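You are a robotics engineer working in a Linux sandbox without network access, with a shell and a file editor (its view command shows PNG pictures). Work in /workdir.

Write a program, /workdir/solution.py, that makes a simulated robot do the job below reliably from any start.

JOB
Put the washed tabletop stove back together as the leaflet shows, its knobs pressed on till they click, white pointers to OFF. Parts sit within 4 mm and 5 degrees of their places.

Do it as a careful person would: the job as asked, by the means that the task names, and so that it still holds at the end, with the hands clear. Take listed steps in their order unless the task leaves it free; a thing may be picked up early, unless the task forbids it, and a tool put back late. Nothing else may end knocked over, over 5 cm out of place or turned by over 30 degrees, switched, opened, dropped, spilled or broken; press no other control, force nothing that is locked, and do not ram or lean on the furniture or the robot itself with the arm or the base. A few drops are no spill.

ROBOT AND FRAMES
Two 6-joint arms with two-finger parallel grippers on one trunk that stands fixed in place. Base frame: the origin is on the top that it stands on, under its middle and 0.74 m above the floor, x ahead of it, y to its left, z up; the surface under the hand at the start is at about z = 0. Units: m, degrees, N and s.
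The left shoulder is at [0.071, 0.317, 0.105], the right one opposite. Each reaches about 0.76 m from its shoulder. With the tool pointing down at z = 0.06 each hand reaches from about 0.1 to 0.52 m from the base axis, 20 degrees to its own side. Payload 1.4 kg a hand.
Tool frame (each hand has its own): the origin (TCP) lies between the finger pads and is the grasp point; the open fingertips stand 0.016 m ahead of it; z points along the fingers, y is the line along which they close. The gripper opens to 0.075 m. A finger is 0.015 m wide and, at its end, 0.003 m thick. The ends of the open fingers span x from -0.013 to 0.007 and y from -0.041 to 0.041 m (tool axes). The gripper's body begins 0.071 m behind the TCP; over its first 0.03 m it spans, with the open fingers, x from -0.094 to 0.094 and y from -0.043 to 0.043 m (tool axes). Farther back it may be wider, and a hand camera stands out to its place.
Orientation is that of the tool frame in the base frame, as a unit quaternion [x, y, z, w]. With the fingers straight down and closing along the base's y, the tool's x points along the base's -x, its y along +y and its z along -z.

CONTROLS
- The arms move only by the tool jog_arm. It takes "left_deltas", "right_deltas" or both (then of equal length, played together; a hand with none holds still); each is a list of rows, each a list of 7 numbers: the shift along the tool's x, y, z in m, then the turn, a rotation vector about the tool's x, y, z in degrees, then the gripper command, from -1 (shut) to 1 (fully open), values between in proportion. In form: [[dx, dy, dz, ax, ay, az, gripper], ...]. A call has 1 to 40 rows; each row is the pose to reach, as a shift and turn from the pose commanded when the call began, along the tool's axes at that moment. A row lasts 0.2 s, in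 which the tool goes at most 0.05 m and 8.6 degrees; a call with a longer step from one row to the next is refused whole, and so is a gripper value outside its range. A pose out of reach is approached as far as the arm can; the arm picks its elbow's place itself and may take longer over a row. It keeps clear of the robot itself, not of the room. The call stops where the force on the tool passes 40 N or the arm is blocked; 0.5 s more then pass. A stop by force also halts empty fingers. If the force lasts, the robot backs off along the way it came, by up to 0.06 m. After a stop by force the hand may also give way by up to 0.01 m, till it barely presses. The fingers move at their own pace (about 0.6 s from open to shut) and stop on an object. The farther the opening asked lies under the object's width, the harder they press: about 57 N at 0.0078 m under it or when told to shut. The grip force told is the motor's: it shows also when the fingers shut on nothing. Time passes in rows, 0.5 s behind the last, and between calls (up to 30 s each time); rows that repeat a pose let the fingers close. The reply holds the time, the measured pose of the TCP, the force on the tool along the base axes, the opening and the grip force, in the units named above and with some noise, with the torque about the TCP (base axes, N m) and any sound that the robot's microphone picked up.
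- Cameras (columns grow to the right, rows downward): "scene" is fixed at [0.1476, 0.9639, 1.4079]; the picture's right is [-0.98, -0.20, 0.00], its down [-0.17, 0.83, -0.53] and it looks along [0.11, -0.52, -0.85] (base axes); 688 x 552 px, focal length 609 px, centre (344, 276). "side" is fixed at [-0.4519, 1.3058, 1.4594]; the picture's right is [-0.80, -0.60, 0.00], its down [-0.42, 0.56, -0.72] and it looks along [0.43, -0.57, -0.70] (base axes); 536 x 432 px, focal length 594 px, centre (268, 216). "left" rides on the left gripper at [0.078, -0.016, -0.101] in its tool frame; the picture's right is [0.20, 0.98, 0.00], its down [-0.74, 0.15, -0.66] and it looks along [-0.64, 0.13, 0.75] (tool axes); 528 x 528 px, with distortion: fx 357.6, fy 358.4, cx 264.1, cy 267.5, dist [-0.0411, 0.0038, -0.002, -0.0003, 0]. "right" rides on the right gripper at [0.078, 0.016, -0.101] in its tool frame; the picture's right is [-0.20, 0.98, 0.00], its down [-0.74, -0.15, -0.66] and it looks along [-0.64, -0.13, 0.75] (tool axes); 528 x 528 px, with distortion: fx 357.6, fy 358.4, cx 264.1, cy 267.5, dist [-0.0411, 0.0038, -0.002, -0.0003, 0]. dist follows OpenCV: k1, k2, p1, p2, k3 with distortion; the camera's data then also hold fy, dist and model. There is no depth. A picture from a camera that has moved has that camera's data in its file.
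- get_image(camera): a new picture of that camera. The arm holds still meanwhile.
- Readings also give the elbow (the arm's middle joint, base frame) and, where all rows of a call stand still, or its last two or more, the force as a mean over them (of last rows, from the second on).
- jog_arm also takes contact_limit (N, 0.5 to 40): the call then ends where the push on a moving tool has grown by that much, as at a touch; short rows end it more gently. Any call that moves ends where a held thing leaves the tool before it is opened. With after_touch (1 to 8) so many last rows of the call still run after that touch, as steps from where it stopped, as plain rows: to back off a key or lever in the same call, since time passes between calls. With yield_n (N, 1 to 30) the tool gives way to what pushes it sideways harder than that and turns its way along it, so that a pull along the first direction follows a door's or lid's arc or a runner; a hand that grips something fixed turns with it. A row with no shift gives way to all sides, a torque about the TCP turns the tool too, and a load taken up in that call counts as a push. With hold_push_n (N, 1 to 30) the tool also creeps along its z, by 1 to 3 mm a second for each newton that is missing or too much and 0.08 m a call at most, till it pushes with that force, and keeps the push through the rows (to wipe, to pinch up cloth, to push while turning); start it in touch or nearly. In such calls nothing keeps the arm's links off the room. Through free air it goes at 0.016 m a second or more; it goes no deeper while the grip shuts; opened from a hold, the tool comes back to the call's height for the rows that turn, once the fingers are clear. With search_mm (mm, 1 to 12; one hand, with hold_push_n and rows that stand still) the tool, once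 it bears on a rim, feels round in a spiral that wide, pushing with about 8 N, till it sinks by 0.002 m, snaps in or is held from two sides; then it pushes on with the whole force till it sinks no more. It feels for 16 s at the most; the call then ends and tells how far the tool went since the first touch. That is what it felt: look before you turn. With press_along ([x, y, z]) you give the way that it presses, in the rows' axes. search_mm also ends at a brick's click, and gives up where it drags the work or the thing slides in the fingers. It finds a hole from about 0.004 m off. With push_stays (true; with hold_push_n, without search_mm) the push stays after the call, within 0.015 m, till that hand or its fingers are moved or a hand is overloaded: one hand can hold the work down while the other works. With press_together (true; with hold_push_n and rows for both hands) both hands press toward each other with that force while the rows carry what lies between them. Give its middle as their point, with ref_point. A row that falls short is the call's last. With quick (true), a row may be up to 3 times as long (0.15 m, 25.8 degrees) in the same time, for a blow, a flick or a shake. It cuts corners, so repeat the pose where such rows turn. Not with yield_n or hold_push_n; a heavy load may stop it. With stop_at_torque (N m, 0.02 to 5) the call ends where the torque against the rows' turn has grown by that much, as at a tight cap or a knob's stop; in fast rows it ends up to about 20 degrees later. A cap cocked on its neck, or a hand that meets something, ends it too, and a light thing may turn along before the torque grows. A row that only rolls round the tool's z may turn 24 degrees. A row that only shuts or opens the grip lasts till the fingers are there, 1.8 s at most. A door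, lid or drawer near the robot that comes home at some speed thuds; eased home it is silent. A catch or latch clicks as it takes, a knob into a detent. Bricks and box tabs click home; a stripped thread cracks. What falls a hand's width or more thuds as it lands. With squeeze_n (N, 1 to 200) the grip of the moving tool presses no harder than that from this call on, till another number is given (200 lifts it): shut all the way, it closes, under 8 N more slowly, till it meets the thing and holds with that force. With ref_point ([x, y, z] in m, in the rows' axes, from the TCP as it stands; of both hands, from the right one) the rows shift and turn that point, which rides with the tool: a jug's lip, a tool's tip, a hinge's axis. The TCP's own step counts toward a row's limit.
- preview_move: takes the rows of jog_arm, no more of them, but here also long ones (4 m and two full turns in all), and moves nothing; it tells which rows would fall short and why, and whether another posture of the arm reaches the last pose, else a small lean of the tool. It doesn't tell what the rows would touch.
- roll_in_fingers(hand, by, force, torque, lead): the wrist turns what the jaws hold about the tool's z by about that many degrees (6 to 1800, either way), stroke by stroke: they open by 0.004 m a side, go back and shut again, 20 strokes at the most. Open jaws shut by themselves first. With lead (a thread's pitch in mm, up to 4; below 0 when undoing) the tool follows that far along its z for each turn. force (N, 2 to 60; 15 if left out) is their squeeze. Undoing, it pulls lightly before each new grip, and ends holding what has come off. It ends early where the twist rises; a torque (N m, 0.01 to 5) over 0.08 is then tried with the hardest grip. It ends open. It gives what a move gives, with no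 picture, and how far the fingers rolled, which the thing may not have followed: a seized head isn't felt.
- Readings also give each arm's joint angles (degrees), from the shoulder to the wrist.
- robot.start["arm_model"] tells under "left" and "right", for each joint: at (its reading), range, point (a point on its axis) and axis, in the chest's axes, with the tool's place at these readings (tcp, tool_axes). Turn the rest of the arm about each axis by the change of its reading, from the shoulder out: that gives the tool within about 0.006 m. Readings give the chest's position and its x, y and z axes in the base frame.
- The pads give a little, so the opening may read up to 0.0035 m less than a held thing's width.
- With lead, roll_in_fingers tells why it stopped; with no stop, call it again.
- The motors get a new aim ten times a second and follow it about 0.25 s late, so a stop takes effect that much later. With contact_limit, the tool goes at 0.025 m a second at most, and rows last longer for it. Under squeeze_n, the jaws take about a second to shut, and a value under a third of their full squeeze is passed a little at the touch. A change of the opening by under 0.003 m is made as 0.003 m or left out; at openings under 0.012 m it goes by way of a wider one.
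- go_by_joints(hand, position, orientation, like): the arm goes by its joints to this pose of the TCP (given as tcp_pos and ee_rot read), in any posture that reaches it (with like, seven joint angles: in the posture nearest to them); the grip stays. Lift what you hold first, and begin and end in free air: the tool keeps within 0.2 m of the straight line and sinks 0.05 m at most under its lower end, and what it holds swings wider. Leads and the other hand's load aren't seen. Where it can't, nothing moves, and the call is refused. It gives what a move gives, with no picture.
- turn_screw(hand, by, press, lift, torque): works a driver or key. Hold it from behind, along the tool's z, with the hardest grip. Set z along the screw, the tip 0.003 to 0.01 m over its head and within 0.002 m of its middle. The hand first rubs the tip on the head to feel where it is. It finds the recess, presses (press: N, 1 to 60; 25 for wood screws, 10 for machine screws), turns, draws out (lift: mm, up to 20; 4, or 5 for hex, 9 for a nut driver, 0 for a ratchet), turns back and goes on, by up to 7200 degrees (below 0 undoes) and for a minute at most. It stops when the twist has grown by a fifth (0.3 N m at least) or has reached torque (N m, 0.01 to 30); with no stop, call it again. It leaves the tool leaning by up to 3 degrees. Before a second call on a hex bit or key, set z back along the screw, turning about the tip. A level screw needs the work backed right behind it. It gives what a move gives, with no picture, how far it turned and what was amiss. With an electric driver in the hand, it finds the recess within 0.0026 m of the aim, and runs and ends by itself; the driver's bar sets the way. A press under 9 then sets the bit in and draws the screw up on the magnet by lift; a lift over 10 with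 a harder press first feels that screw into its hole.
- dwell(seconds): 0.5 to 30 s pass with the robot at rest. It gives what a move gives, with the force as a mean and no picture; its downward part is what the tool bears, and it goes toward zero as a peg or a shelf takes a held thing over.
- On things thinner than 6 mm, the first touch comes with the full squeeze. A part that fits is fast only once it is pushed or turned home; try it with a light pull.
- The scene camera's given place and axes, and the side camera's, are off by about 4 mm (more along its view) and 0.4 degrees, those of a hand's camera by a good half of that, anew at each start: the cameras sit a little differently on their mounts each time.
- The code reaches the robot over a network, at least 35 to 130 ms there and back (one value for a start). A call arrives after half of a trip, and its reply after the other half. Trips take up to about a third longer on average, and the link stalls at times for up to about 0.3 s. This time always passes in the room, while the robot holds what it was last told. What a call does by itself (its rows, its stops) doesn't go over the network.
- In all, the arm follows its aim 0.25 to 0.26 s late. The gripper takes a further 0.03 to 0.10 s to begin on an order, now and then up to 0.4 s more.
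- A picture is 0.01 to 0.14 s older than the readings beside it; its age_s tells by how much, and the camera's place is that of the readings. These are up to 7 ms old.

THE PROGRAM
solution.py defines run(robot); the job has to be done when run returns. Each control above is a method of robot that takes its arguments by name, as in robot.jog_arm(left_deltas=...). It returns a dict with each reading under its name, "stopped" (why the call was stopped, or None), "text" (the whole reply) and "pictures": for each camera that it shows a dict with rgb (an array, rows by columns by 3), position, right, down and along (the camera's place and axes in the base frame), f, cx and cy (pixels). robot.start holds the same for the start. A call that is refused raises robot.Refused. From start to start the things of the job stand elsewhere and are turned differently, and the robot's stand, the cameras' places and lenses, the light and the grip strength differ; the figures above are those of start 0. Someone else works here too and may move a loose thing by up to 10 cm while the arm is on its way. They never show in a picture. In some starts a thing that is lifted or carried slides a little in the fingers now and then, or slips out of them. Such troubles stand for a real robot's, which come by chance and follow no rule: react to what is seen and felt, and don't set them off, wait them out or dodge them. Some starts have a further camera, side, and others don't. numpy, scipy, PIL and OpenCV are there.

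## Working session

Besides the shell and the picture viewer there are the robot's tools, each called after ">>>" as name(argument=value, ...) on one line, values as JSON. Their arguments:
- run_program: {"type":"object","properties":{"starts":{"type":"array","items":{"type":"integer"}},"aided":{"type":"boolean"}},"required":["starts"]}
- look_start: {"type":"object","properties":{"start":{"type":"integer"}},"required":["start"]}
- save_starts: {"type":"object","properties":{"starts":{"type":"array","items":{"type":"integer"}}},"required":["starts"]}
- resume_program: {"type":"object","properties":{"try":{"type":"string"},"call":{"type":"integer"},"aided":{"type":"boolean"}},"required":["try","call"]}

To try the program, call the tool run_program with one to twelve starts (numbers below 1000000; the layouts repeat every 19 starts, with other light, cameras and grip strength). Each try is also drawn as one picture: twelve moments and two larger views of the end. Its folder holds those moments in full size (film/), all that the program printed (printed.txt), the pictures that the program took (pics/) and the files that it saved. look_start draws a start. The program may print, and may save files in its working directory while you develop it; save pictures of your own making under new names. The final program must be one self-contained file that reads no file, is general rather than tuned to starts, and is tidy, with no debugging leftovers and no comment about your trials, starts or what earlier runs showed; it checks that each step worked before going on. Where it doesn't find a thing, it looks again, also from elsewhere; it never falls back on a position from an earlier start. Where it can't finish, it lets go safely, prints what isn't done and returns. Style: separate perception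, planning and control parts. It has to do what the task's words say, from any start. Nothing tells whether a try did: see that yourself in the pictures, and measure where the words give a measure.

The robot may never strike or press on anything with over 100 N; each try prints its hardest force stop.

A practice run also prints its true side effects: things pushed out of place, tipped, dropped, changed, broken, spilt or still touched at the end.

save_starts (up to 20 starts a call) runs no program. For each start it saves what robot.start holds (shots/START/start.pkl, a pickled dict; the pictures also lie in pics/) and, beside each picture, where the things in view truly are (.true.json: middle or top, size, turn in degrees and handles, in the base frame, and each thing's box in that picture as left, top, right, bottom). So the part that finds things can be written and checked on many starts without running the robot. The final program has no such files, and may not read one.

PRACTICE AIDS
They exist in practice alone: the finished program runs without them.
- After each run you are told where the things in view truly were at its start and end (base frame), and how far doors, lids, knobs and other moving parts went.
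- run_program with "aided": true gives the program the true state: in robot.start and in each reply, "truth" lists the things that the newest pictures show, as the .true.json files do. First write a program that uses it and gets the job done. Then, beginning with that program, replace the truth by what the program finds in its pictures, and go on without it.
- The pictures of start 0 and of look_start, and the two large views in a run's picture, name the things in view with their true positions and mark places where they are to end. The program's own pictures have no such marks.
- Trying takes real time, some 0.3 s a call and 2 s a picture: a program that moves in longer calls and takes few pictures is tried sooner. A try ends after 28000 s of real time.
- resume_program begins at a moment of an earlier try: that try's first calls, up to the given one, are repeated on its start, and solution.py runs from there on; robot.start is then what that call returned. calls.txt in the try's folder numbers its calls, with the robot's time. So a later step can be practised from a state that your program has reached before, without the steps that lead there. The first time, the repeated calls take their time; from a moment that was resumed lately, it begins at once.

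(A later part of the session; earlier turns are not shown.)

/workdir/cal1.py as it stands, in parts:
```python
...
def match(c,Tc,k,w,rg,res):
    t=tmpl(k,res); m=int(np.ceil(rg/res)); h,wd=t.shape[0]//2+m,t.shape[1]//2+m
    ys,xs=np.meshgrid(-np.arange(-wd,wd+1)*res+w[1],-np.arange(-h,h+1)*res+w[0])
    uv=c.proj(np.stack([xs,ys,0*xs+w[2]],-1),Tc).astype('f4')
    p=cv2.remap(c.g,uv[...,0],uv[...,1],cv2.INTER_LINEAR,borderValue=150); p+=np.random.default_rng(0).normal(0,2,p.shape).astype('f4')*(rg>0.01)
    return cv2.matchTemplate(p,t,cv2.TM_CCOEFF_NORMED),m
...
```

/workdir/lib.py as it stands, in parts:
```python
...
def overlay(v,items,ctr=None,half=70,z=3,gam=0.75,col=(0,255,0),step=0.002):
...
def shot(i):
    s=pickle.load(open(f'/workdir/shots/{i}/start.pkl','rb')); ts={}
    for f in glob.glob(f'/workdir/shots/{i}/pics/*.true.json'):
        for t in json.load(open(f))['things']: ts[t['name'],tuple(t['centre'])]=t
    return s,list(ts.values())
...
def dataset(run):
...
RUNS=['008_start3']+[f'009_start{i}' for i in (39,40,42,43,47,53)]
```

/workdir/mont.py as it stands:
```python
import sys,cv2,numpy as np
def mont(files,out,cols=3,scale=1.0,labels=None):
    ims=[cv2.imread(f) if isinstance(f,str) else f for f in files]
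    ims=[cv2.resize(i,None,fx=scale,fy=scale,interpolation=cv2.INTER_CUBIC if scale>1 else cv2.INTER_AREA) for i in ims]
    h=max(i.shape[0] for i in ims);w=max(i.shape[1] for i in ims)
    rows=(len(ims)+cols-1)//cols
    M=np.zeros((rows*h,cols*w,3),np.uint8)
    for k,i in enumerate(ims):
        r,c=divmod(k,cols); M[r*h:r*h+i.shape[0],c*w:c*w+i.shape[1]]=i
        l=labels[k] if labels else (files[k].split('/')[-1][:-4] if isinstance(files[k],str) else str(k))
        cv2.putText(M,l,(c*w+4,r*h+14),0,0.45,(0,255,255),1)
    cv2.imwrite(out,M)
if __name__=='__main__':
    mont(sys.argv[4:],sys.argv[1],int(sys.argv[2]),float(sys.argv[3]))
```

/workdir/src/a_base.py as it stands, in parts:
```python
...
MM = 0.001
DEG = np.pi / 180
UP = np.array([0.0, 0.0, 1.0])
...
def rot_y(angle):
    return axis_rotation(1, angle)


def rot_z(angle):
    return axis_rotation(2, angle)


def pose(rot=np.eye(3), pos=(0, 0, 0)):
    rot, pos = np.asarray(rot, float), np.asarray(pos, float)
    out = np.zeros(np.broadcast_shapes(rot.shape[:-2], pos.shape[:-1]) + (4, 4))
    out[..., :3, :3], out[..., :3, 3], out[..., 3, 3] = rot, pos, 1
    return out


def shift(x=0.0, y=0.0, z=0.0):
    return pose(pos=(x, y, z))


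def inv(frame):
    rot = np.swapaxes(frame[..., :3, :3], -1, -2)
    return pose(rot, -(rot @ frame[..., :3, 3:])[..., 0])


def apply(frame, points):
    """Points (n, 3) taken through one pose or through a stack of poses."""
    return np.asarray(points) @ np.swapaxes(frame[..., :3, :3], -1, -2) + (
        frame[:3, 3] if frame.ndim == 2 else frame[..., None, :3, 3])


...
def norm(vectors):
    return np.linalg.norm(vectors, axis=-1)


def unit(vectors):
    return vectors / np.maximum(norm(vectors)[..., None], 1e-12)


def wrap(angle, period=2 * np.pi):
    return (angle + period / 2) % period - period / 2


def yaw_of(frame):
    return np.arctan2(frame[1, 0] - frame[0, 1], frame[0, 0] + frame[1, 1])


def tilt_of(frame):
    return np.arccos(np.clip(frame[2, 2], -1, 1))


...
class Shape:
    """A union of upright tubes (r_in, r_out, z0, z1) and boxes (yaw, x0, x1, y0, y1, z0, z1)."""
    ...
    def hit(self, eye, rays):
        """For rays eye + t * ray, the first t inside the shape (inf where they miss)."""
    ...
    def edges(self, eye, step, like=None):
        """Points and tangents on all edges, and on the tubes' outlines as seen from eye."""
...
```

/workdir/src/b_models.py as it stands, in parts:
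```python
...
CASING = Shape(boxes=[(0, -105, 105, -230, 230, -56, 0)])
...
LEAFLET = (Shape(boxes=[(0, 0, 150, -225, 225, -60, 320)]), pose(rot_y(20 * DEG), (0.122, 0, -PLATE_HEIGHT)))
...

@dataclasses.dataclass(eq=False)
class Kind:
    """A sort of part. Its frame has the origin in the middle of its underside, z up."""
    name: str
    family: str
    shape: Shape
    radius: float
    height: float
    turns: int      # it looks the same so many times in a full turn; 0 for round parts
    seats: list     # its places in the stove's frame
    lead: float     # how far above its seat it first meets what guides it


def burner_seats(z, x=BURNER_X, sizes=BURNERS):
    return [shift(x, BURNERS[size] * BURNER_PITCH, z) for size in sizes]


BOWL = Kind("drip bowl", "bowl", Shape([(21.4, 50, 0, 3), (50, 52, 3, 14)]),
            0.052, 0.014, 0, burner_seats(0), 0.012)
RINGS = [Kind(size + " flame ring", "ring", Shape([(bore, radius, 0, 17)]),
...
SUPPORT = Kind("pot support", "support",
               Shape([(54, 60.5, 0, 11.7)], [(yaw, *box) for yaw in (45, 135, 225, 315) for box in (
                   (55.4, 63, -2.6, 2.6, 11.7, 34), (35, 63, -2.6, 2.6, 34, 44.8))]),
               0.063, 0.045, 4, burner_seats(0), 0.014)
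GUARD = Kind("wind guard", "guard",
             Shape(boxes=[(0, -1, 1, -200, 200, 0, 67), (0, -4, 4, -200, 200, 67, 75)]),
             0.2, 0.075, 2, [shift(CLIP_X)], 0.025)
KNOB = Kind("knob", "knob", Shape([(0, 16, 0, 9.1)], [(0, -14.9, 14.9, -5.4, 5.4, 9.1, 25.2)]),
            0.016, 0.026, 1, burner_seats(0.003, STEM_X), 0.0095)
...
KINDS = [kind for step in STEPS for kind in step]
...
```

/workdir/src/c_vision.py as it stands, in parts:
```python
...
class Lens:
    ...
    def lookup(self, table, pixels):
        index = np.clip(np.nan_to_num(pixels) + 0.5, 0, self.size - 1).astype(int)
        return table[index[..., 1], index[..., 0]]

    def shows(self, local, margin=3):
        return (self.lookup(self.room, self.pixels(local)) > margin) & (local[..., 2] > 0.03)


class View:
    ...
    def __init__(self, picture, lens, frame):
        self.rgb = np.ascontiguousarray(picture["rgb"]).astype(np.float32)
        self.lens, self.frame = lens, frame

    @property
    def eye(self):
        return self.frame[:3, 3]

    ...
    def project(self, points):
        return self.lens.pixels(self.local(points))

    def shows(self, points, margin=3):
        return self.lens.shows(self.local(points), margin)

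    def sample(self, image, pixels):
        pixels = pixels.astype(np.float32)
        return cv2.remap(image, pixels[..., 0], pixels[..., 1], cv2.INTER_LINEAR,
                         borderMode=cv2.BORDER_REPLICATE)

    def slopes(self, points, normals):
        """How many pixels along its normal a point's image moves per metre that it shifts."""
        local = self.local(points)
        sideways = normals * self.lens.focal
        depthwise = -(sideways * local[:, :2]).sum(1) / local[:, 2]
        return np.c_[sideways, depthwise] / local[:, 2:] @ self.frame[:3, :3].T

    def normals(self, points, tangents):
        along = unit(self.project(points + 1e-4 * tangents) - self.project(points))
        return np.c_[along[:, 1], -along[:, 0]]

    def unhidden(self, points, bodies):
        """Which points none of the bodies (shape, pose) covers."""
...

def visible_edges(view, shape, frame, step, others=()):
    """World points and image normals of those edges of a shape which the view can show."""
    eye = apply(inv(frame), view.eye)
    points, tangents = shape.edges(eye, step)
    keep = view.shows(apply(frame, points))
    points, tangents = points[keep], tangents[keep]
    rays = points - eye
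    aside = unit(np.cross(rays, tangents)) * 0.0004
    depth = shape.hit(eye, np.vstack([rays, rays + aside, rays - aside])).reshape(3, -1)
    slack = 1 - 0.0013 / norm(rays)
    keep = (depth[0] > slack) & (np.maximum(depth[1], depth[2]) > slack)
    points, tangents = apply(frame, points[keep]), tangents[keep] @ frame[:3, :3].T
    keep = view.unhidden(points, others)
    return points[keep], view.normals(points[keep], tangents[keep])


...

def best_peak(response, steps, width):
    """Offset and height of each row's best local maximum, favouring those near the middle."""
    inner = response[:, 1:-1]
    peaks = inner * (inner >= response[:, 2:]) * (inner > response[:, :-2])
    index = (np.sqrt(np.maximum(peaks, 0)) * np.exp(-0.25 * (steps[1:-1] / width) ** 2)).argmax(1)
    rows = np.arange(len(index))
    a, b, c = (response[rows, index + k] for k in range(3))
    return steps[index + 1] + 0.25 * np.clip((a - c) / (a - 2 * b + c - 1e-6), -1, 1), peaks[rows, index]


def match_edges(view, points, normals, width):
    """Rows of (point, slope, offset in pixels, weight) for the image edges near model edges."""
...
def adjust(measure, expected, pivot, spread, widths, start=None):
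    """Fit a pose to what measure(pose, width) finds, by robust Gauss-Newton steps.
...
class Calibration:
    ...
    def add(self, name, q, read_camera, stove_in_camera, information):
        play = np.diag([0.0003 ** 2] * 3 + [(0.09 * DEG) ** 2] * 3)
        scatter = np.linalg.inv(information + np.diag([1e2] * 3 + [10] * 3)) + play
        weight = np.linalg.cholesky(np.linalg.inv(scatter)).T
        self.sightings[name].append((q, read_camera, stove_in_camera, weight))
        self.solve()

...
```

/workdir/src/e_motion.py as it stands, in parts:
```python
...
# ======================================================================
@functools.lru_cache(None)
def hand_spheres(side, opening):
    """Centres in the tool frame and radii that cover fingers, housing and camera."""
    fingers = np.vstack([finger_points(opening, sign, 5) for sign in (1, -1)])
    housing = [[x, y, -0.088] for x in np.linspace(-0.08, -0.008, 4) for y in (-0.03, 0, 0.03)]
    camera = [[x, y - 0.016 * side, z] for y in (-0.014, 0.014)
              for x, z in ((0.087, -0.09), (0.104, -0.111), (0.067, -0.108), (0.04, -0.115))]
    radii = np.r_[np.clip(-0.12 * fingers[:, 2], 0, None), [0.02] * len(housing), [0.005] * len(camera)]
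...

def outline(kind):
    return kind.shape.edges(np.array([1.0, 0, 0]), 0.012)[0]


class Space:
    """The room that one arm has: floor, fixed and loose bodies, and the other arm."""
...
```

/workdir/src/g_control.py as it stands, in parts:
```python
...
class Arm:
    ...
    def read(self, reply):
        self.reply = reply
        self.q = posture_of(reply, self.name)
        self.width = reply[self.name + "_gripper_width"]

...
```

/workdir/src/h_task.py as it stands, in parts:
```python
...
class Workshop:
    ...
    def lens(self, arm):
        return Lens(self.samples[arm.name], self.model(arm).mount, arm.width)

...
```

View /workdir/v/a.png

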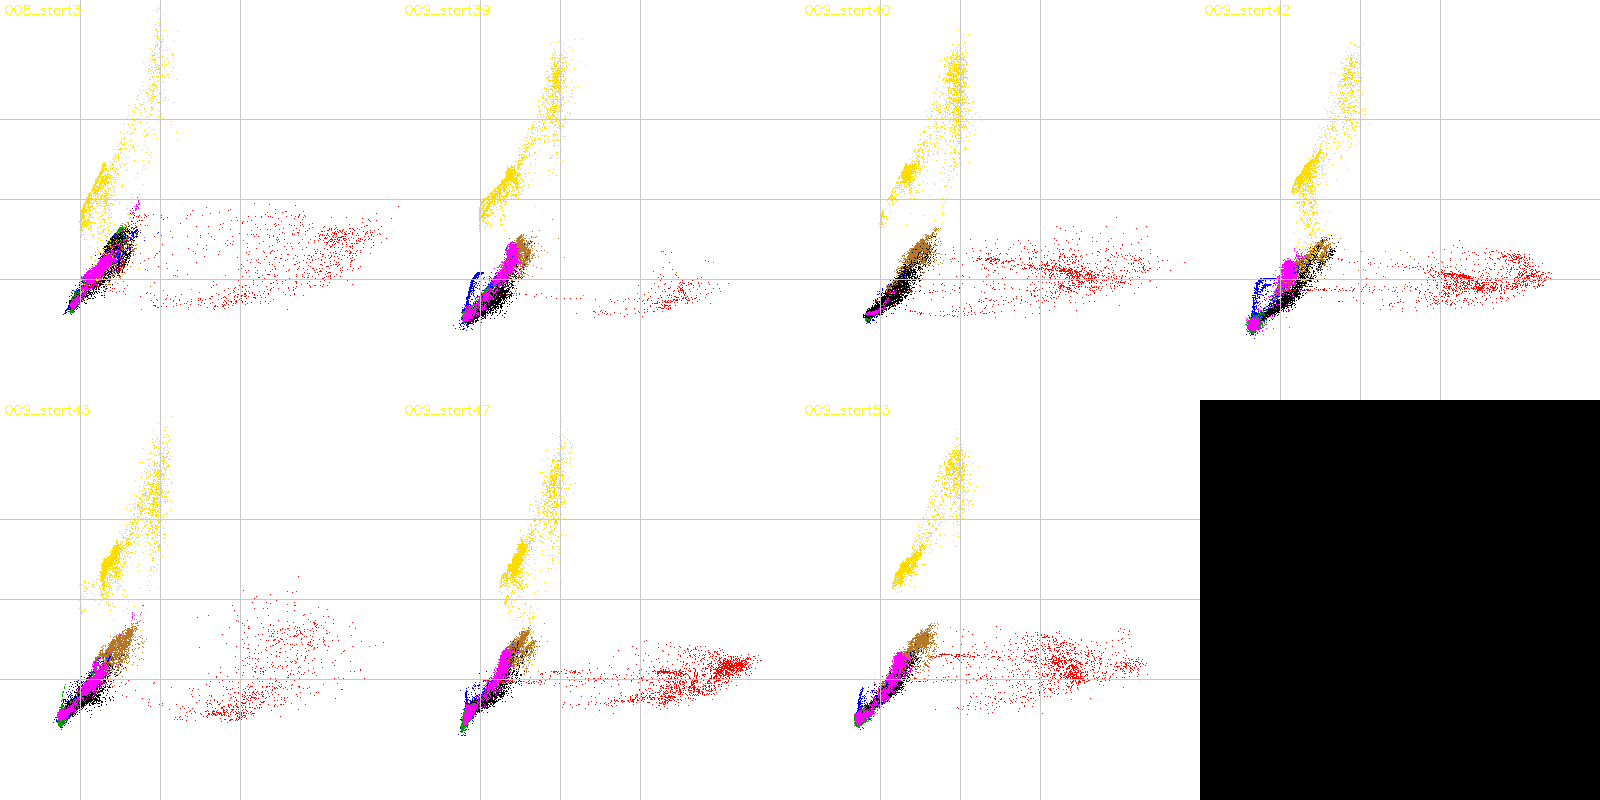

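```bash
cd /workdir && export OMP_NUM_THREADS=1 && cat dims.py | head -40; cat > t.py <<'E'
from lib import *
import collections
S=collections.defaultdict(collections.Counter); Z=collections.defaultdict(collections.Counter)
for i in range(19):
    s,ts=shot(i)
    for t in ts:
        if t['tilt']<3: S[t['name']][tuple(t['size'])]+=1
        Z[t['name']][round(t['centre'][2],3),t['tilt']]+=1
for k in S: print(k,dict(S[k].most_common(3)),'|',dict(Z[k]))
print(ts[-1])
ims=[]
for run in ['009_start39','009_start47','009_start53']:
    cal,V,th=dataset(run); g=[t for t in th if t.kind is GUARD][0]
    P=apply(g.frame,[[0,y,0.04] for y in np.linspace(-0.2,0.2,21)])
    V=sorted(V,key=lambda v:-(v.shows(P)/norm(P-v.eye)).sum())[:2]
    ims+=[overlay(v,[],z=1,gam=0.6)[:400] for v in V]
mont(ims,'v/a.png',3,1.0)
E
python3 t.py
```

```text
from lib import *
def views_of(run,cal='004_start0',reg=False):
    s,mounts,P=oldlog(run); S,err=pickle.load(open(f'cal_{cal}.pkl','rb')); out=[]
    for h,q,p,w in P:
        m=ArmModel(SIDE[h],mounts[h],err[h]); v=View(p,Lens(p,m.mount,w),m.camera(q,camera_pose(p)))
        if reg:
            S2,H,k=sight_stove(v,S,0.001); v.frame=inv(S2)@v.frame
        out.append(v)
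    return out
def fitdims(views,make,dims,free,frames,spread,sched=(3,2,2,1.5,1.2,1,1,1,1),common=(),others=(),sd=3):
    """frames: pose per view (own slack = spread); common: dof shared by all"""
    dims=dict(dims); n=len(free)+len(common); x=np.zeros(n+6*len(views))
    def state(x):
        d=dict(dims)
        for k,v in zip(free,x): d[k]+=v*1000
        c=np.zeros(6); c[list(common)]=x[len(free):n]
        return d,[F@from_vector(c)@from_vector(x[n+6*i:n+6*i+6]) for i,F in enumerate(frames)],c
    for wd in sched:
        d,Fs,c=state(x); sh=make(**d); rows=[];offs=[];ws=[]
        for i,(v,F) in enumerate(zip(views,Fs)):
            eye=apply(inv(F),v.eye); P0,_=sh.edges(eye,0.0015); P,N=visible_edges(v,sh,F,0.0015,others)
            if not len(P): continue
            m=match_edges(v,P,N,wd); L=apply(inv(F),P); idx=norm(L[:,None]-P0[None]).argmin(1); g=m[:,3:6]@F[:3,:3]; J=np.zeros((len(P),len(x)))
            for j,k in enumerate(free): J[:,j]=((make(**{**d,k:d[k]+0.01}).edges(eye,0.0015,sh)[0][idx]-L)*g).sum(1)/1e-5
            J6=np.c_[g,np.cross(L,g)]; J[:,n+6*i:n+6*i+6]=J6; J[:,len(free):n]=J6[:,list(common)]; rows.append(J); offs.append(m[:,6]); ws.append(m[:,7])
        J=np.vstack(rows); r=np.concatenate(offs); w0=np.concatenate(ws); dx=np.zeros(len(x))
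        pri=1/np.r_[[sd*1e-3]*len(free),[0.01 if k<3 else .2 for k in common],np.tile(spread,len(views))]**2
        for _ in range(4):
            w=w0/(1+((r-J@dx)/(0.5*wd))**2)/(1.5*wd)**2; dx=np.linalg.solve(J.T@(J*w[:,None])+np.diag(pri),J.T@(w*r)-pri*x)
        x+=dx
    d,Fs,c=state(x); print(len(views),{k:round(float(v),2) for k,v in d.items()},'common',c[list(common)]*1e3,'med',np.median(abs(r[w0>0.5])).round(2))
    return d,Fs
green tabletop stove {(0.46, 0.224, 0.08): 19} | {(0.04, 0): 19}
drip bowl {(0.104, 0.104, 0.014): 47} | {(0.017, 0): 47, (0.016, 11): 5, (0.015, 10): 2, (0.017, 11): 1, (0.017, 12): 2}
large flame ring {(0.058, 0.055, 0.017): 16} | {(0.019, 0): 16, (0.016, 16): 1, (0.016, 17): 1}
large flame cover {(0.06, 0.06, 0.014): 19} | {(0.017, 0): 19}
pot support {(0.121, 0.121, 0.045): 49} | {(0.033, 0): 48, (0.031, 8): 3, (0.031, 9): 2, (0.032, 9): 2, (0.033, 1): 1, (0.032, 3): 1}
small flame ring {(0.039, 0.037, 0.017): 13} | {(0.019, 0): 13, (0.015, 20): 1, (0.015, 24): 1, (0.015, 21): 1, (0.015, 23): 1, (0.015, 22): 1, (0.016, 24): 1}
small flame cover {(0.041, 0.041, 0.014): 19} | {(0.017, 0): 19}
medium flame ring {(0.048, 0.046, 0.017): 16} | {(0.019, 0): 16, (0.017, 23): 2, (0.016, 19): 1}
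medium flame cover {(0.05, 0.05, 0.014): 19} | {(0.017, 0): 19}
wind guard {(0.4, 0.008, 0.075): 19} | {(0.048, 2): 19}
red stove knob {(0.032, 0.032, 0.026): 34} | {(0.023, 0): 13, (0.013, 0): 21, (0.019, 27): 1, (0.019, 34): 1, (0.019, 29): 1, (0.018, 23): 1, (0.019, 28): 1}
{'name': 'red stove knob', 'centre': [0.178, 0.437, 0.019], 'size': [0.032, 0.032, 0.026], 'yaw': 105.0, 'tilt': 28, 'foot_top_z': [-0.002, 0.039], 'box': [163, -6, 237, 40]}
```

View /workdir/v/a.png

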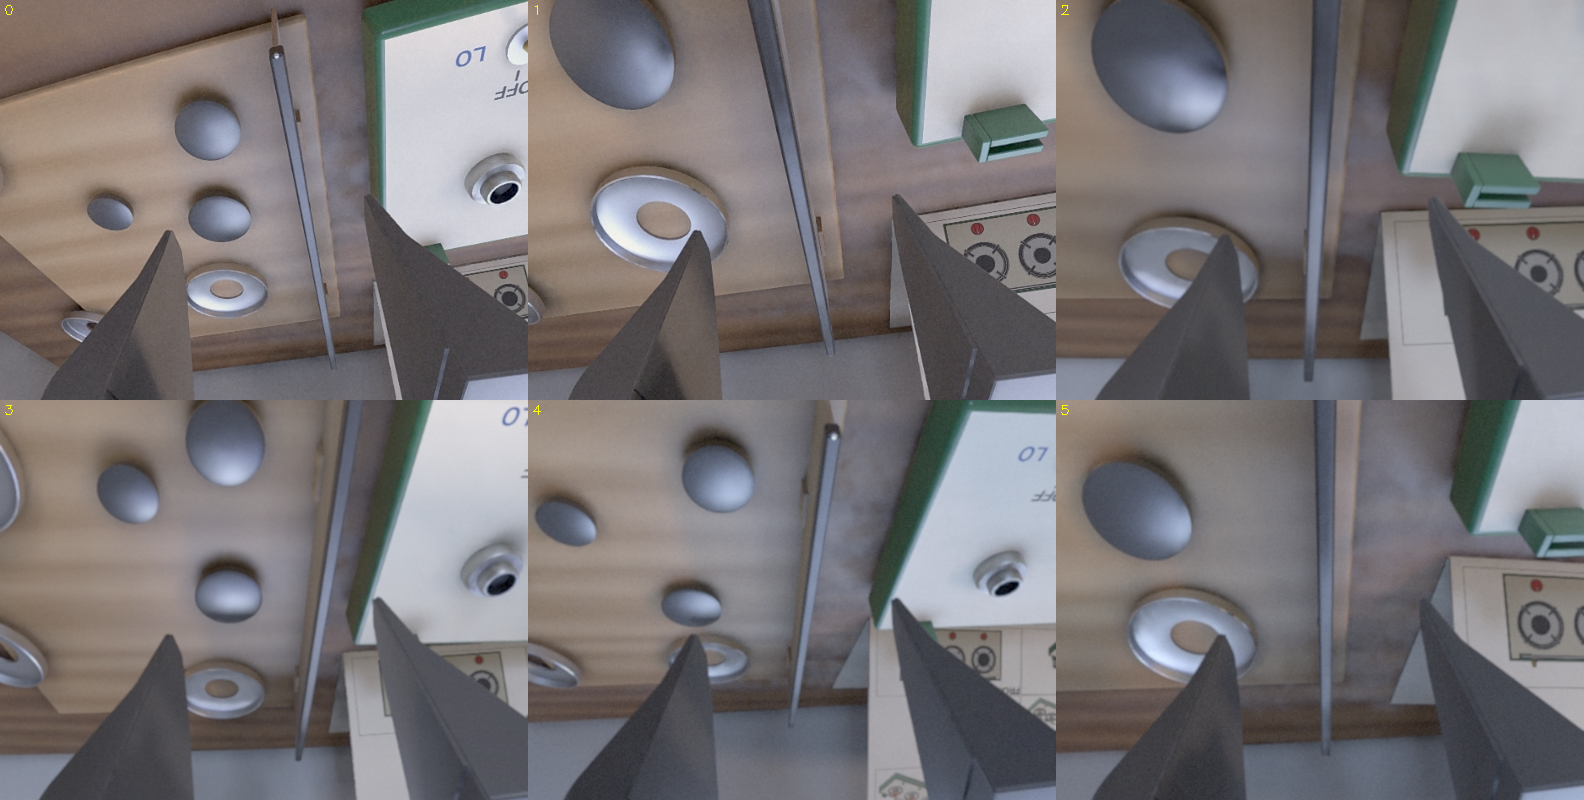

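```bash
cd /workdir && export OMP_NUM_THREADS=1 && cat > src/d_parts.py <<'E'


# ----------------------------------------------------------------------
# The loose parts
# ----------------------------------------------------------------------
# How a family looks from above: its hues, and the radii in mm that it fills and leaves free.
LOOKS = {"bowl": (("cool",), [(25, 48)], [(0, 16), (59, 67)]),
         "ring": (("brass",), [(0, 22)], [(36, 44)]),
         "cover": (("cool", "dark"), [(0, 17)], [(35, 43)]),
         "support": (("cool", "dark"), [(54, 61)], [(41, 48), (68, 75)]),
         "knob": (("red",), [(0, 14)], [(26, 34)])}
STRIPE = np.array([[x, 0, 25.2] for x in (3, 5.5, 8, 10.5, 13)]) * MM


def hues(view):
    """Maps of how brass, red, cool (unlike wood) and dark each pixel is."""
    if view.hues is None:
        logs = np.log(cv2.GaussianBlur(view.rgb, (0, 0), 0.8) + 6)
        u, v = logs[..., 0] - logs[..., 1], logs[..., 1] - logs[..., 2]
        view.hues = {"brass": np.clip((v - 0.6 * u - 0.17) / 0.16, 0, 1),
                     "red": np.clip((u - np.maximum(v - 0.3, 0) - 0.42) / 0.2, 0, 1),
                     "cool": np.clip(0.5 - u - v, 0, 0.8) * 2, "dark": -logs.mean(2) * 0.7}
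    return view.hues


def hue_at(view, hue, points):
    return view.lens.lookup(hues(view)[hue], view.project(points))


def seeds(view, family, level, covers):
    """Places on a level where the picture has a patch of the family's hue and size."""
    cell = 0.003
    names, filled, free = LOOKS[family]
    x, y = np.meshgrid(*(np.arange(-0.48, 0.48, cell) + middle for middle in view.eye[:2]), indexing="ij")
    points = np.stack([x, y, 0 * x + level + 0.009], -1)
    valid = view.shows(points, 1) & (-unit(points - view.eye)[..., 2] > np.cos(68 * DEG))
    pixels, valid = view.project(points), valid.astype(np.float32)
    radius = np.hypot(*np.mgrid[-25:26, -25:26]) * cell / MM
    kernels = [sum((a <= radius) & (radius <= b) for a, b in zones).astype(np.float32) for zones in (filled, free)]
    shares = [cv2.filter2D(valid, -1, kernel / kernel.sum()) for kernel in kernels]
    score = 0
    for name in names:
        patch = view.sample(hues(view)[name], pixels) * valid
        inside, outside = (cv2.filter2D(patch, -1, kernel / kernel.sum()) / np.maximum(share, 0.1)
                           for kernel, share in zip(kernels, shares))
        score = np.maximum(score, (inside - outside) * (shares[0] > 0.55) * (shares[1] > 0.35))
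    peaks = (score > 0.25) & (score == cv2.dilate(score, np.ones((11, 11))))
    places = points[peaks][np.argsort(-score[peaks])]
    return places[view.unhidden(places, covers)][:6] - 0.009 * UP


def edge_step(view, kind, frame):
    return max(0.002, kind.radius / 16, norm(frame[:3, 3] - view.eye) / 110) if kind is not GUARD else 0.0035


def fit_edges(view, kind, frame, spread, widths, covers=(), start=None):
    """A part's pose that fits the picture's edges, within a spread of the given pose."""
    step = edge_step(view, kind, frame)

    def measure(trial, width):
        return match_edges(view, *visible_edges(view, kind.shape, trial, step, covers), width)

    return adjust(measure, frame, frame @ shift(z=kind.height / 2), spread, widths, start)[0]


def agreement(view, kind, frame, covers=(), slack=0.9):
    """The share of a part's visible edges that the picture confirms, and the share that is in view."""
    step = edge_step(view, kind, frame)
    found = match_edges(view, *visible_edges(view, kind.shape, frame, step, covers), 1.0)
    points = apply(frame, outline(kind))
    in_view = (view.shows(points) & view.unhidden(points, covers)).mean()
    return (found[:, 7] * np.exp(-0.5 * (found[:, 6] / slack) ** 2)).sum() / (len(found) + 3), in_view


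def has_hue(view, kind, frame):
    points = apply(frame, kind.face)
    points = points[view.shows(points, 1)]
    if not len(points):
        return False
    brass, red, cool = (hue_at(view, name, points).mean() for name in ("brass", "red", "cool"))
    if kind.family in ("ring", "knob"):
        return (brass if kind.family == "ring" else red) > 0.5
    return brass < 0.3 and red < 0.3 and cool > 0.45


def pointer_contrast(view, frame):
    """How much whiter a knob's stripe is than the other half of its blade."""
    return (hue_at(view, "red", apply(frame, STRIPE * [-1, 1, 1])) - hue_at(view, "red", apply(frame, STRIPE))).mean(-1)


def best_turn(view, kind, frame):
    """The pose turned about its axis to where a support's prongs or a knob's stripe are seen."""
    if not kind.turns:
        return frame
    trials = frame @ pose(rot_z(np.linspace(0, 2 * np.pi / kind.turns, 36, False)))
    if kind is KNOB:
        beside = [apply(trials, STRIPE + [0, y, 0]) for y in (-0.004, 0.004)]
        flanks = np.minimum(*(hue_at(view, "red", points) for points in beside))
        return trials[(flanks.mean(1) + pointer_contrast(view, trials)).argmax()]
    prongs = np.vstack([apply(pose(rot_z(yaw * DEG)), [[r, 0, z] for r, z in (
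        (38, 40), (44, 40), (50, 40), (56, 40), (60, 40), (60, 30), (60, 22))]) for yaw in (45, 135, 225, 315)]) * MM
    points = apply(trials, prongs)
    return trials[((hue_at(view, "dark", points) + hue_at(view, "cool", points)) * view.shows(points, 0)).sum(1).argmax()]


def upright(frame, level):
    return pose(rot_z(yaw_of(frame)), (frame[0, 3], frame[1, 3], level))


def slide_to(view, frame, height, level):
    """The pose moved along the line of sight until its underside is on a level."""
    ray = apply(frame, UP * height) - view.eye
    return shift(*(ray * (level - frame[2, 3]) / ray[2])) @ frame


def fit_lying(view, kind, frame, levels, covers):
    """A part that lies flat on one of the levels, near the given pose."""
    flat = [0.01, 0.01, 0.004, DEG / 2, DEG / 2, 0.3]
    frame = fit_edges(view, kind, best_turn(view, kind, frame), flat, (7, 5, 3), covers)
    frame = fit_edges(view, kind, best_turn(view, kind, frame), flat, (3, 2, 1.2), covers)
    level = min(levels, key=lambda level: abs(level - frame[2, 3]))
    frame = upright(slide_to(view, frame, kind.height / 2, level), level)
    frame = fit_edges(view, kind, frame, [0.003, 0.003, 0.0007, DEG / 4, DEG / 4, 0.1], (1.5, 1, 1), covers)
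    return Thing(kind, frame, agreement(view, kind, frame, covers)[0])


def fit_leaning(view, kind, frame, covers):
    """A part that lies tilted over an edge, near the given pose."""
    lean = min(0.5, 0.01 / kind.radius)
    loose = [0.008, 0.008, 0.004, lean / 2, lean / 2, 0.3]
    middle = shift(z=kind.height / 2)
    frame = slide_to(view, frame, kind.height / 2, frame[2, 3] // 0.03 * 0.03 + 0.007) if frame[2, 3] > 0 else frame
    trials = []
    for heading in np.arange(0, 360, 60) * DEG:
        start = frame @ middle @ pose(rot_z(heading) @ rot_y(lean) @ rot_z(-heading)) @ inv(middle)
        trial = fit_edges(view, kind, best_turn(view, kind, start), loose, (5, 3, 2), covers)
        trials.append((agreement(view, kind, trial, covers, 1.3)[0], trial))
    frame = max(trials, key=lambda trial: trial[0])[1]
    frame = fit_edges(view, kind, best_turn(view, kind, frame), loose, (3, 2, 1.2, 1, 1), covers)
    return Thing(kind, frame, agreement(view, kind, frame, covers)[0])


def identify(view, family, place, levels, covers):
    """The part of a family that best explains the picture at a place, or None."""
    kinds = [kind for kind in KINDS if kind.family == family]
    fits = [fit_lying(view, kind, shift(*place), levels, covers) for kind in kinds]
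    fits = [thing for thing in fits if has_hue(view, thing.kind, thing.frame)]
    best = max(fits, key=lambda thing: thing.score, default=None)
    if best is None or (best.score < 0.25 and family not in ("ring", "knob")):
        return None
    if best.score < 0.8:
        for kind in kinds:
            tilted = fit_leaning(view, kind, shift(*place), covers)
            if tilted.score > best.score + 0.04 and 5 * DEG < tilt_of(tilted.frame) < 45 * DEG:
                best = tilted
    if best.score < 0.45 or agreement(view, best.kind, best.frame, covers)[1] < 0.6:
        return None
    if best.kind is KNOB and pointer_contrast(view, best.frame) < 0:
        best.frame = best.frame @ pose(rot_z(np.pi))
    return best if has_hue(view, best.kind, best.frame) else None


def overlap(a, b):
    return norm((a.middle - b.middle)[:2]) < 0.8 * (a.kind.radius + b.kind.radius)


def find_parts(view, families, levels, covers):
    """All parts of the families that a view shows on the given levels."""
    fits = [identify(view, family, place, levels, covers) for family in families
            for place in seeds(view, family, max(levels), covers)]
    found = []
    for thing in sorted(filter(None, fits), key=lambda thing: -thing.score - 3 * thing.kind.radius):
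        if not any(overlap(thing, other) for other in found):
            found.append(thing)
    return found
E
python3 - <<'E'
import re
p='/workdir/src/b_models.py'; s=open(p).read()
s=s.replace('''    lead: float     # how far above its seat it first meets what guides it
''','''    lead: float     # how far above its seat it first meets what guides it

    @property
    def face(self):
        """Points on the top of its first tube."""
        r_in, r_out, _, top = self.shape.tubes[0]
        radius = (r_in + r_out) / 2 if r_in else 0.75 * r_out
        return rot_z(np.arange(16) * np.pi / 8) @ [radius, 0, top]
''')
s=s.replace('''@dataclasses.dataclass(eq=False)
class Thing:''','''@functools.lru_cache(None)
def outline(kind):
    return kind.shape.edges(np.array([1.0, 0, 0]), min(0.012, kind.radius / 2))[0]


@dataclasses.dataclass(eq=False)
class Thing:''')
open(p,'w').write(s)
p='/workdir/src/e_motion.py'; s=open(p).read()
s=s.replace('''def outline(kind):
    return kind.shape.edges(np.array([1.0, 0, 0]), 0.012)[0]


''','')
open(p,'w').write(s)
p='/workdir/src/c_vision.py'; s=open(p).read()
s=s.replace("self.lens, self.frame = lens, frame\n","self.lens, self.frame = lens, frame\n        self.hues = None\n")
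open(p,'w').write(s)
E
cat > det.py <<'E'
from lib import *
import collections
runs=sys.argv[1:] or RUNS; bad=[]; st=collections.defaultdict(list); miss=collections.Counter(); T=[]
for run in runs:
    cal,V,th=dataset(run); S=cal['stove']
    covers=[(sh,S@pl) for sh,pl in [(CASING,np.eye(4)),LEAFLET]]
    for v in V:
        t0=time.time(); F=find_parts(v,LOOKS,(0,0.01),covers); T.append(time.time()-t0)
        used=set()
        for f in F:
            m=[t for t in th if t.kind.family==f.kind.family and norm(t.middle-f.middle)<0.025]
            d=norm(f.middle-v.eye)
            if not m:
                if f.kind is KNOB and f.score>0.6: continue
                bad.append((v,f,'FP %s %.2f d%.2f'%(f.kind.name[:12],f.score,d))); continue
            t=m[0]; used.add(t); e=(f.middle-t.middle)*1e3; ty=wrap(yaw_of(f.frame)-yaw_of(t.frame),2*np.pi/f.kind.turns)/DEG if f.kind.turns else 0; tt=tilt_of(f.frame)/DEG-t.tilt
            if f.kind is SUPPORT: ty=0
            st[f.kind.family,d<0.27].append([norm(e[:2]),abs(e[2]),abs(ty),abs(tt),f.score])
            if d<0.3 and (f.kind is not t.kind or norm(e)>5 or abs(ty)>10 or abs(tt)>5): bad.append((v,f,'%s e%.0f y%.0f t%.0f/%.0f s%.2f d%.2f'%('KIND' if f.kind is not t.kind else '',norm(e),ty,tilt_of(f.frame)/DEG,t.tilt,f.score,d)))
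            elif f.kind is not t.kind: miss['farkind']+=1
        for t in th:
            P=apply(t.frame,outline(t.kind)); ray=t.middle-v.eye
            if t not in used and t.kind is not GUARD and v.shows(P,6).mean()>0.9 and v.unhidden(P,covers+[(o.kind.shape,o.frame) for o in th if o is not t]).all() and -unit(ray)[2]>0.5 and norm(ray)<0.45:
                bad.append((v,t,'MISS %s t%d d%.2f'%(t.kind.name[:10],t.tilt,norm(ray)))); miss[t.kind.family]+=1
for k in sorted(st): a=np.array(st[k]); print(k,len(a),'med',np.median(a,0),'p95',np.percentile(a,95,0),'minscore',a[:,4].min().round(2))
print(miss,len(bad),'time',np.mean(T).round(2),np.max(T).round(2))
ims=[overlay(v,[(f.kind.shape,f.frame)],f.middle,half=max(f.kind.radius*1.6/norm(f.middle-v.eye)*358,20),z=98/max(f.kind.radius*1.6/norm(f.middle-v.eye)*358,20),step=0.004) for v,f,_ in bad[:40]]
if ims: mont(ims,'v/a.png',8,1.0,[b[2] for b in bad[:40]])
E
time python3 det.py 009_start39 009_start42 009_start43
```

```text
('bowl', np.False_) 38 med [1.77 0.14 0.   0.15 0.76] p95 [4.64 3.04 0.   1.   0.8 ] minscore 0.66
('bowl', np.True_) 9 med [2.57 0.16 0.   0.12 0.68] p95 [4.97 6.16 0.   1.07 0.7 ] minscore 0.59
('cover', np.False_) 22 med [2.13 0.06 0.   0.02 0.81] p95 [17.56  0.4   0.    6.16  0.88] minscore 0.51
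('cover', np.True_) 13 med [1.56 0.16 0.   0.02 0.82] p95 [3.3  4.14 0.   0.04 0.85] minscore 0.63
('knob', np.False_) 11 med [3.71 0.15 1.73 0.02 0.78] p95 [ 7.9   1.87 62.39 17.14  0.83] minscore 0.58
('knob', np.True_) 7 med [2.6  0.08 1.44 0.03 0.78] p95 [ 4.42  1.76 24.77  0.86  0.84] minscore 0.56
('ring', np.False_) 34 med [3.08 0.88 0.   0.04 0.85] p95 [ 6.41 10.31  0.    1.88  0.89] minscore 0.52
('ring', np.True_) 8 med [2.11 1.42 0.   0.09 0.81] p95 [4.34 9.74 0.   0.51 0.88] minscore 0.71
('support', np.False_) 28 med [2.78 1.76 0.   0.12 0.76] p95 [7.08 9.28 0.   1.06 0.82] minscore 0.47
('support', np.True_) 11 med [1.68 2.13 0.   0.18 0.78] p95 [2.5  5.93 0.   0.36 0.8 ] minscore 0.61
Counter({'cover': 4, 'farkind': 3, 'ring': 2}) 136 time 1.84 3.57
real	2m42.199s
user	2m40.674s
sys	0m0.623s
```

View /workdir/v/a.png

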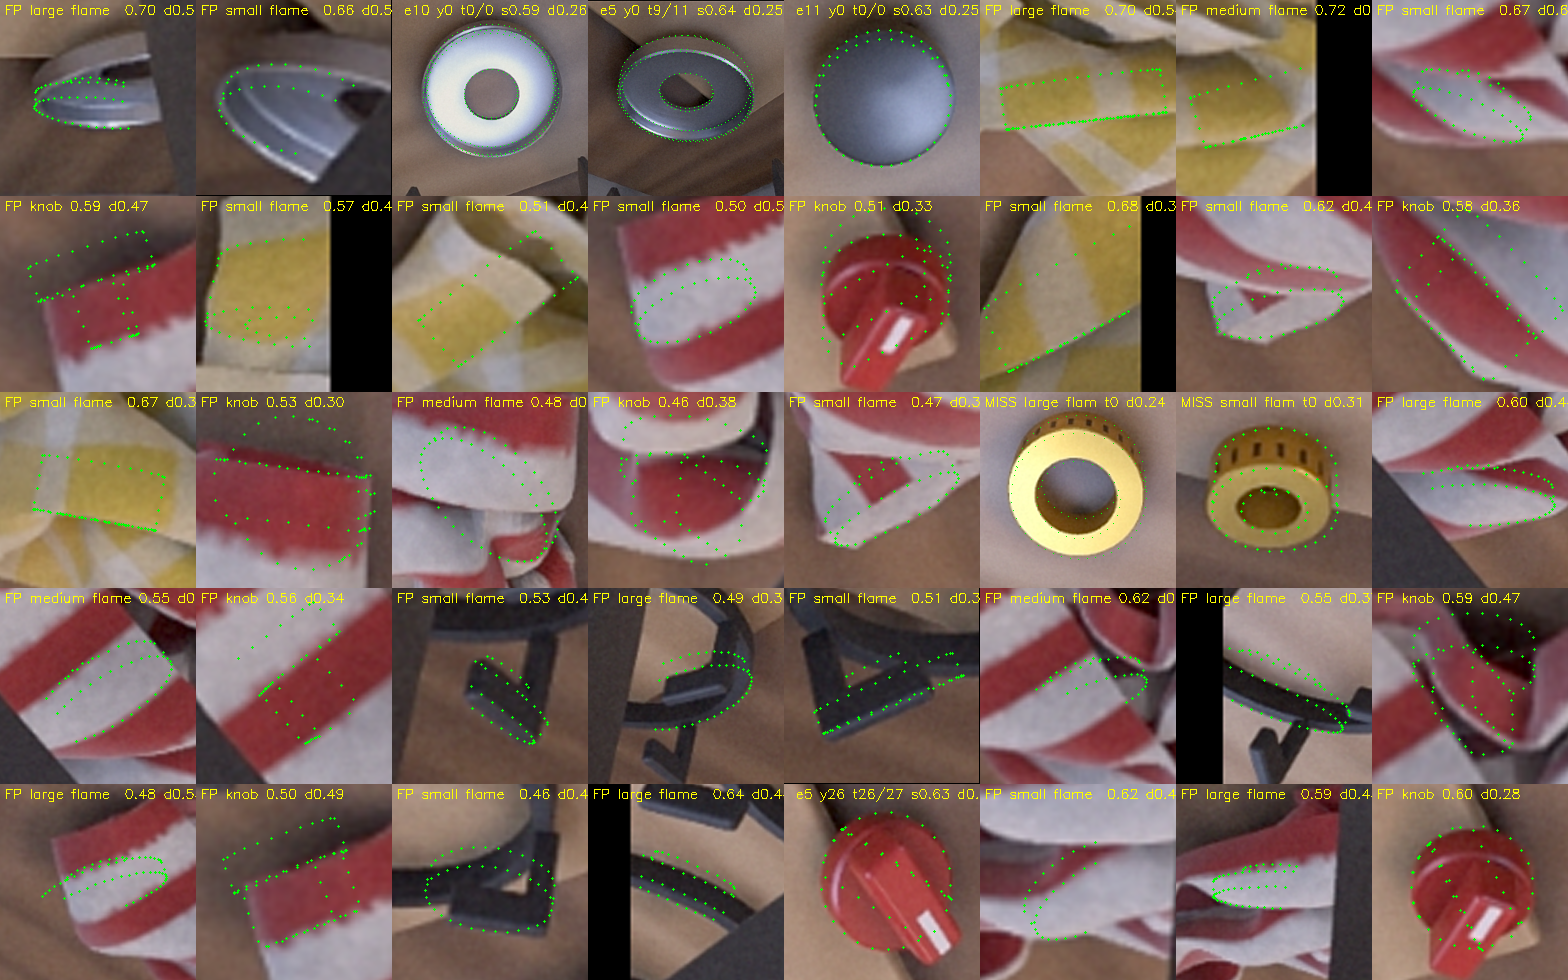

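```bash
cd /workdir && export OMP_NUM_THREADS=1 && python3 - <<'E'
p='/workdir/src/c_vision.py'; s=open(p).read()
a=s.index('def visible_edges'); b=s.index('def best_peak')
s=s[:a]+'''def visible_edges(view, shape, frame, step, others=(), outline_only=False):
    """World points and image normals of those edges of a shape which the view can show.

    With outline_only, just the edges against the background, their normals pointing outwards.
    """
    eye = apply(inv(frame), view.eye)
    points, tangents = shape.edges(eye, step)
    keep = view.shows(apply(frame, points))
    points, tangents = points[keep], tangents[keep]
    rays = points - eye
    aside = unit(np.cross(rays, tangents)) * 0.0004
    depth = shape.hit(eye, np.vstack([rays, rays + aside, rays - aside])).reshape(3, -1)
    slack = 1 - 0.0013 / norm(rays)
    keep = (depth[0] > slack) & (np.maximum(depth[1], depth[2]) > slack)
    if outline_only:
        keep &= np.isinf(depth[1]) != np.isinf(depth[2])
        tangents = tangents * np.where(np.isinf(depth[1]), -1, 1)[:, None]
    points, tangents = apply(frame, points[keep]), tangents[keep] @ frame[:3, :3].T
    keep = view.unhidden(points, others)
    return points[keep], view.normals(points[keep], tangents[keep])


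def profiles(view, points, normals, reach, image=None):
    """Colours, or the values of another image, along each point's normal in half-pixel steps."""
    steps = np.arange(-reach, reach + 0.1, 0.5)
    pixels = view.project(points)[:, None] + normals[:, None] * steps[:, None]
    return view.sample(view.rgb if image is None else image, pixels), steps


'''+s[b:]
open(p,'w').write(s)
p='/workdir/src/b_models.py'; s=open(p).read()
s=s.replace('''Shape([(0, 16, 0, 9.1)], [(0, -14.9, 14.9, -5.4, 5.4, 9.1, 25.2)]),''','''Shape([(0, 16, 0, 9.1)], [(0, -14.9, 14.9, -5.4, 5.4, 9.1, 25.2),
                                                       (0, 2.8, 13.6, -1.6, 1.6, 25.2, 25.7)]),''')
open(p,'w').write(s)
p='/workdir/src/d_parts.py'; s=open(p).read()
a=s.index('def edge_step')
s=s[:a]+'''def edge_step(view, kind, frame):
    return max(0.002, min(kind.radius / 16, 0.0035), norm(frame[:3, 3] - view.eye) / 110)


def match_outline(view, kind, frame, width, covers):
    """Measurement rows for the places near a part's outline where its hue ends."""
    points, outwards = visible_edges(view, kind.shape, frame, 1.3 * edge_step(view, kind, frame), covers, True)
    if not len(points):
        return np.zeros((0, 8))
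    drop = 0
    for name in LOOKS[kind.family][0]:
        values, steps = profiles(view, points, outwards, np.ceil(2 * width) + 3, hues(view)[name])
        drop = drop + np.maximum(values[:, :-6] - values[:, 6:], 0)
    offsets, heights = best_peak(drop + 1e-4, steps[3:-3], width)
    return np.c_[points, view.slopes(points, outwards), offsets, np.clip((heights - 0.06) / 0.16, 0, 1)]


def match_part(view, kind, frame, width, covers):
    return match_edges(view, *visible_edges(view, kind.shape, frame, edge_step(view, kind, frame), covers), width)


def fit(match, view, kind, frame, spread, widths, covers=(), start=None):
    """A part's pose that fits the picture, within a spread of the given pose."""
    return adjust(lambda trial, width: match(view, kind, trial, width, covers),
                  frame, frame @ shift(z=kind.height / 2), spread, widths, start)[0]


def agreement(match, view, kind, frame, covers=(), slack=0.9):
    """The share of a part's edges that the picture confirms."""
    found = match(view, kind, frame, slack, covers)
    return (found[:, 7] * np.exp(-0.5 * (found[:, 6] / slack) ** 2)).sum() / (len(found) + 3)


def share_in_view(view, kind, frame, covers=()):
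    points = apply(frame, outline(kind))
    return (view.shows(points) & view.unhidden(points, covers)).mean()


def has_hue(view, kind, frame):
    points = apply(frame, kind.face)
    points = points[view.shows(points, 1)]
    if not len(points):
        return False
    brass, red, cool = (hue_at(view, name, points).mean() for name in ("brass", "red", "cool"))
    if kind.family in ("ring", "knob"):
        return (brass if kind.family == "ring" else red) > 0.6
    return brass < 0.3 and red < 0.3 and cool > 0.45


def best_turn(view, kind, frame):
    """The pose turned about its axis to where a support's prongs or a knob's stripe are seen."""
    if not kind.turns:
        return frame
    trials = frame @ pose(rot_z(np.linspace(0, 2 * np.pi / kind.turns, 36, False)))
    if kind is KNOB:
        return trials[hue_at(view, "stripe", apply(trials, STRIPE)).sum(1).argmax()]
    points = apply(trials, PRONGS)
    likeness = hue_at(view, "dark", points) - hues(view)["dark"].min() + hue_at(view, "cool", points)
    seen = view.shows(points, 0)
    return trials[np.where(seen, likeness, np.median(likeness)).sum(1).argmax()]


def upright(frame, level):
    return pose(rot_z(yaw_of(frame)), (frame[0, 3], frame[1, 3], level))


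def slide_to(view, kind, frame, level):
    """The pose moved along the line of sight until its underside is on a level."""
    ray = apply(frame, UP * kind.height / 2) - view.eye
    return shift(*(ray * (level - frame[2, 3]) / ray[2])) @ frame


def rated(view, kind, frame, covers):
    """A part at a pose, with how well edges, outline and hue bear it out."""
    edges = agreement(match_part, view, kind, frame, covers)
    border = agreement(match_outline, view, kind, frame, covers, 1.5)
    return Thing(kind, frame, np.sqrt(edges * border) * has_hue(view, kind, frame))


def fit_lying(view, kind, frame, covers):
    """A part that lies flat near the given pose."""
    spread = [0.01, 0.01, 0.005, DEG / 2, DEG / 2, 0.3]
    trial = fit(match_outline, view, kind, best_turn(view, kind, frame), spread, (7, 4), covers)
    trial = best_turn(view, kind, shift(z=frame[2, 3] - trial[2, 3]) @ trial)
    rough = fit(match_outline, view, kind, trial, spread, (4, 2), covers)
    if agreement(match_outline, view, kind, rough, covers, 2.5) < 0.35:
        return Thing(kind, rough)
    return rated(view, kind, fit(match_part, view, kind, rough, spread, (1.5, 1, 1), covers), covers)


def fit_leaning(view, kind, frame, covers):
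    """A part that lies tilted over an edge, near the given pose."""
    lean = min(0.45, 0.01 / kind.radius)
    spread = [0.008, 0.008, 0.004, lean / 2, lean / 2, 0.3]
    middle = shift(z=kind.height / 2)
    trials = []
    for heading in np.arange(0, 360, 60 if kind is KNOB else 120) * DEG:
        trial = frame @ middle @ pose(rot_z(heading) @ rot_y(lean) @ rot_z(-heading)) @ inv(middle)
        for widths in ((5, 3), (3, 2)):
            trial = fit(match_outline, view, kind, best_turn(view, kind, trial), spread, widths, covers)
        trials.append(rated(view, kind, fit(match_part, view, kind, trial, spread, (2.5, 1.5, 1), covers), covers))
    return max(trials, key=lambda thing: thing.score)


def identify(view, family, place, covers):
    """The part of a family that best explains the picture at a place, or None."""
    kinds = [kind for kind in KINDS if kind.family == family]
    flat = [fit_lying(view, kind, shift(*place), covers) for kind in kinds]
    best = max(flat, key=lambda thing: thing.score - 3 * abs(thing.frame[2, 3] - place[2]))
    if 0.15 < best.score < 0.78 and family != "cover":
        for thing in sorted(flat, key=lambda thing: -thing.score)[:2]:
            tilted = fit_leaning(view, thing.kind, upright(slide_to(view, thing.kind, thing.frame, place[2]), place[2]), covers)
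            if tilted.score > best.score + 0.04 and 5 * DEG < tilt_of(tilted.frame) < min(0.75, 0.016 / thing.kind.radius):
                best = tilted
    facing = unit(view.eye - best.middle) @ best.frame[:3, 2] > np.cos(72 * DEG)
    plausible = facing and abs(best.frame[2, 3] - place[2]) < 0.006 + 0.05 * norm(view.eye - place)
    return best if plausible and best.score > 0.6 and share_in_view(view, best.kind, best.frame, covers) > 0.65 else None


def overlap(a, b):
    return norm((a.middle - b.middle)[:2]) < 0.8 * (a.kind.radius + b.kind.radius)


def find_parts(view, families, level, covers):
    """All parts of the families that a view shows at about a level."""
    fits = [identify(view, family, place, covers) for family in families
            for place in seeds(view, family, level, covers)]
    found = []
    for thing in sorted(filter(None, fits), key=lambda thing: -thing.score - 3 * thing.kind.radius):
        if not any(overlap(thing, other) for other in found):
            found.append(thing)
    return found
'''
s=s.replace('''* MM


def hues''','''* MM
PRONGS = np.vstack([[[r, 0, z] for r, z in ((38, 40), (44, 40), (50, 40), (56, 40), (60, 40), (60, 30), (60, 22))]
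                    @ rot_z(yaw * DEG).T for yaw in (45, 135, 225, 315)]) * MM


def hues''')
s=s.replace('''"dark": -logs.mean(2) * 0.7}
''','''"dark": -logs.mean(2) * 0.7}
        red = view.hues["red"]
        holes = cv2.morphologyEx(red, cv2.MORPH_CLOSE, np.ones((13, 13))) - red
        view.hues["stripe"] = cv2.GaussianBlur(holes * np.exp(logs[..., 1]) / 100, (0, 0), 2.5)
''').replace("[:6] - 0.009","[:10] - 0.009")
open(p,'w').write(s)
E
sed -i 's/find_parts(v,LOOKS,(0,0.01),covers)/find_parts(v,LOOKS,0.007,covers)/' det.py; sed -i 's/norm(e\[:2\]),abs(e\[2\])/norm(e[:2]),e[2]/; s/norm(e)>5 or/norm(e)>8 or/' det.py
time python3 det.py 009_start39 009_start42 009_start43
```

```text
('bowl', np.False_) 28 med [ 3.22 -1.48  0.    0.5   0.75] p95 [14.3   0.6   0.    1.37  0.8 ] minscore 0.6
('bowl', np.True_) 9 med [ 2.63 -0.67  0.    0.52  0.68] p95 [4.8  0.92 0.   1.3  0.73] minscore 0.6
('cover', np.False_) 21 med [ 4.34 -3.32  0.    0.05  0.78] p95 [10.83  0.4   0.    0.34  0.82] minscore 0.61
('cover', np.True_) 14 med [ 2.41 -0.5   0.    0.1   0.72] p95 [4.53 0.96 0.   0.37 0.82] minscore 0.63
('knob', np.False_) 11 med [ 2.44 -1.33  1.18  0.04  0.83] p95 [5.31 1.02 6.34 3.95 0.83] minscore 0.66
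('knob', np.True_) 7 med [1.93 0.55 0.37 0.15 0.81] p95 [ 4.7   3.5  19.81  2.68  0.83] minscore 0.64
('ring', np.False_) 35 med [ 2.99 -4.07  0.    0.1   0.82] p95 [ 5.51 -2.    0.    2.43  0.89] minscore 0.74
('ring', np.True_) 8 med [ 2.17 -3.74  0.    0.14  0.83] p95 [ 2.68 -1.66  0.    0.44  0.87] minscore 0.76
('support', np.False_) 24 med [ 2.45 -3.33  0.    0.25  0.83] p95 [ 5.31 -2.    0.    0.66  0.86] minscore 0.76
('support', np.True_) 11 med [ 1.62 -2.48  0.    0.37  0.83] p95 [ 2.58 -1.39  0.    0.76  0.84] minscore 0.81
Counter({'bowl': 3, 'cover': 2}) 14 time 0.93 2.59
real	1m22.561s
user	1m21.511s
sys	0m0.549s
```

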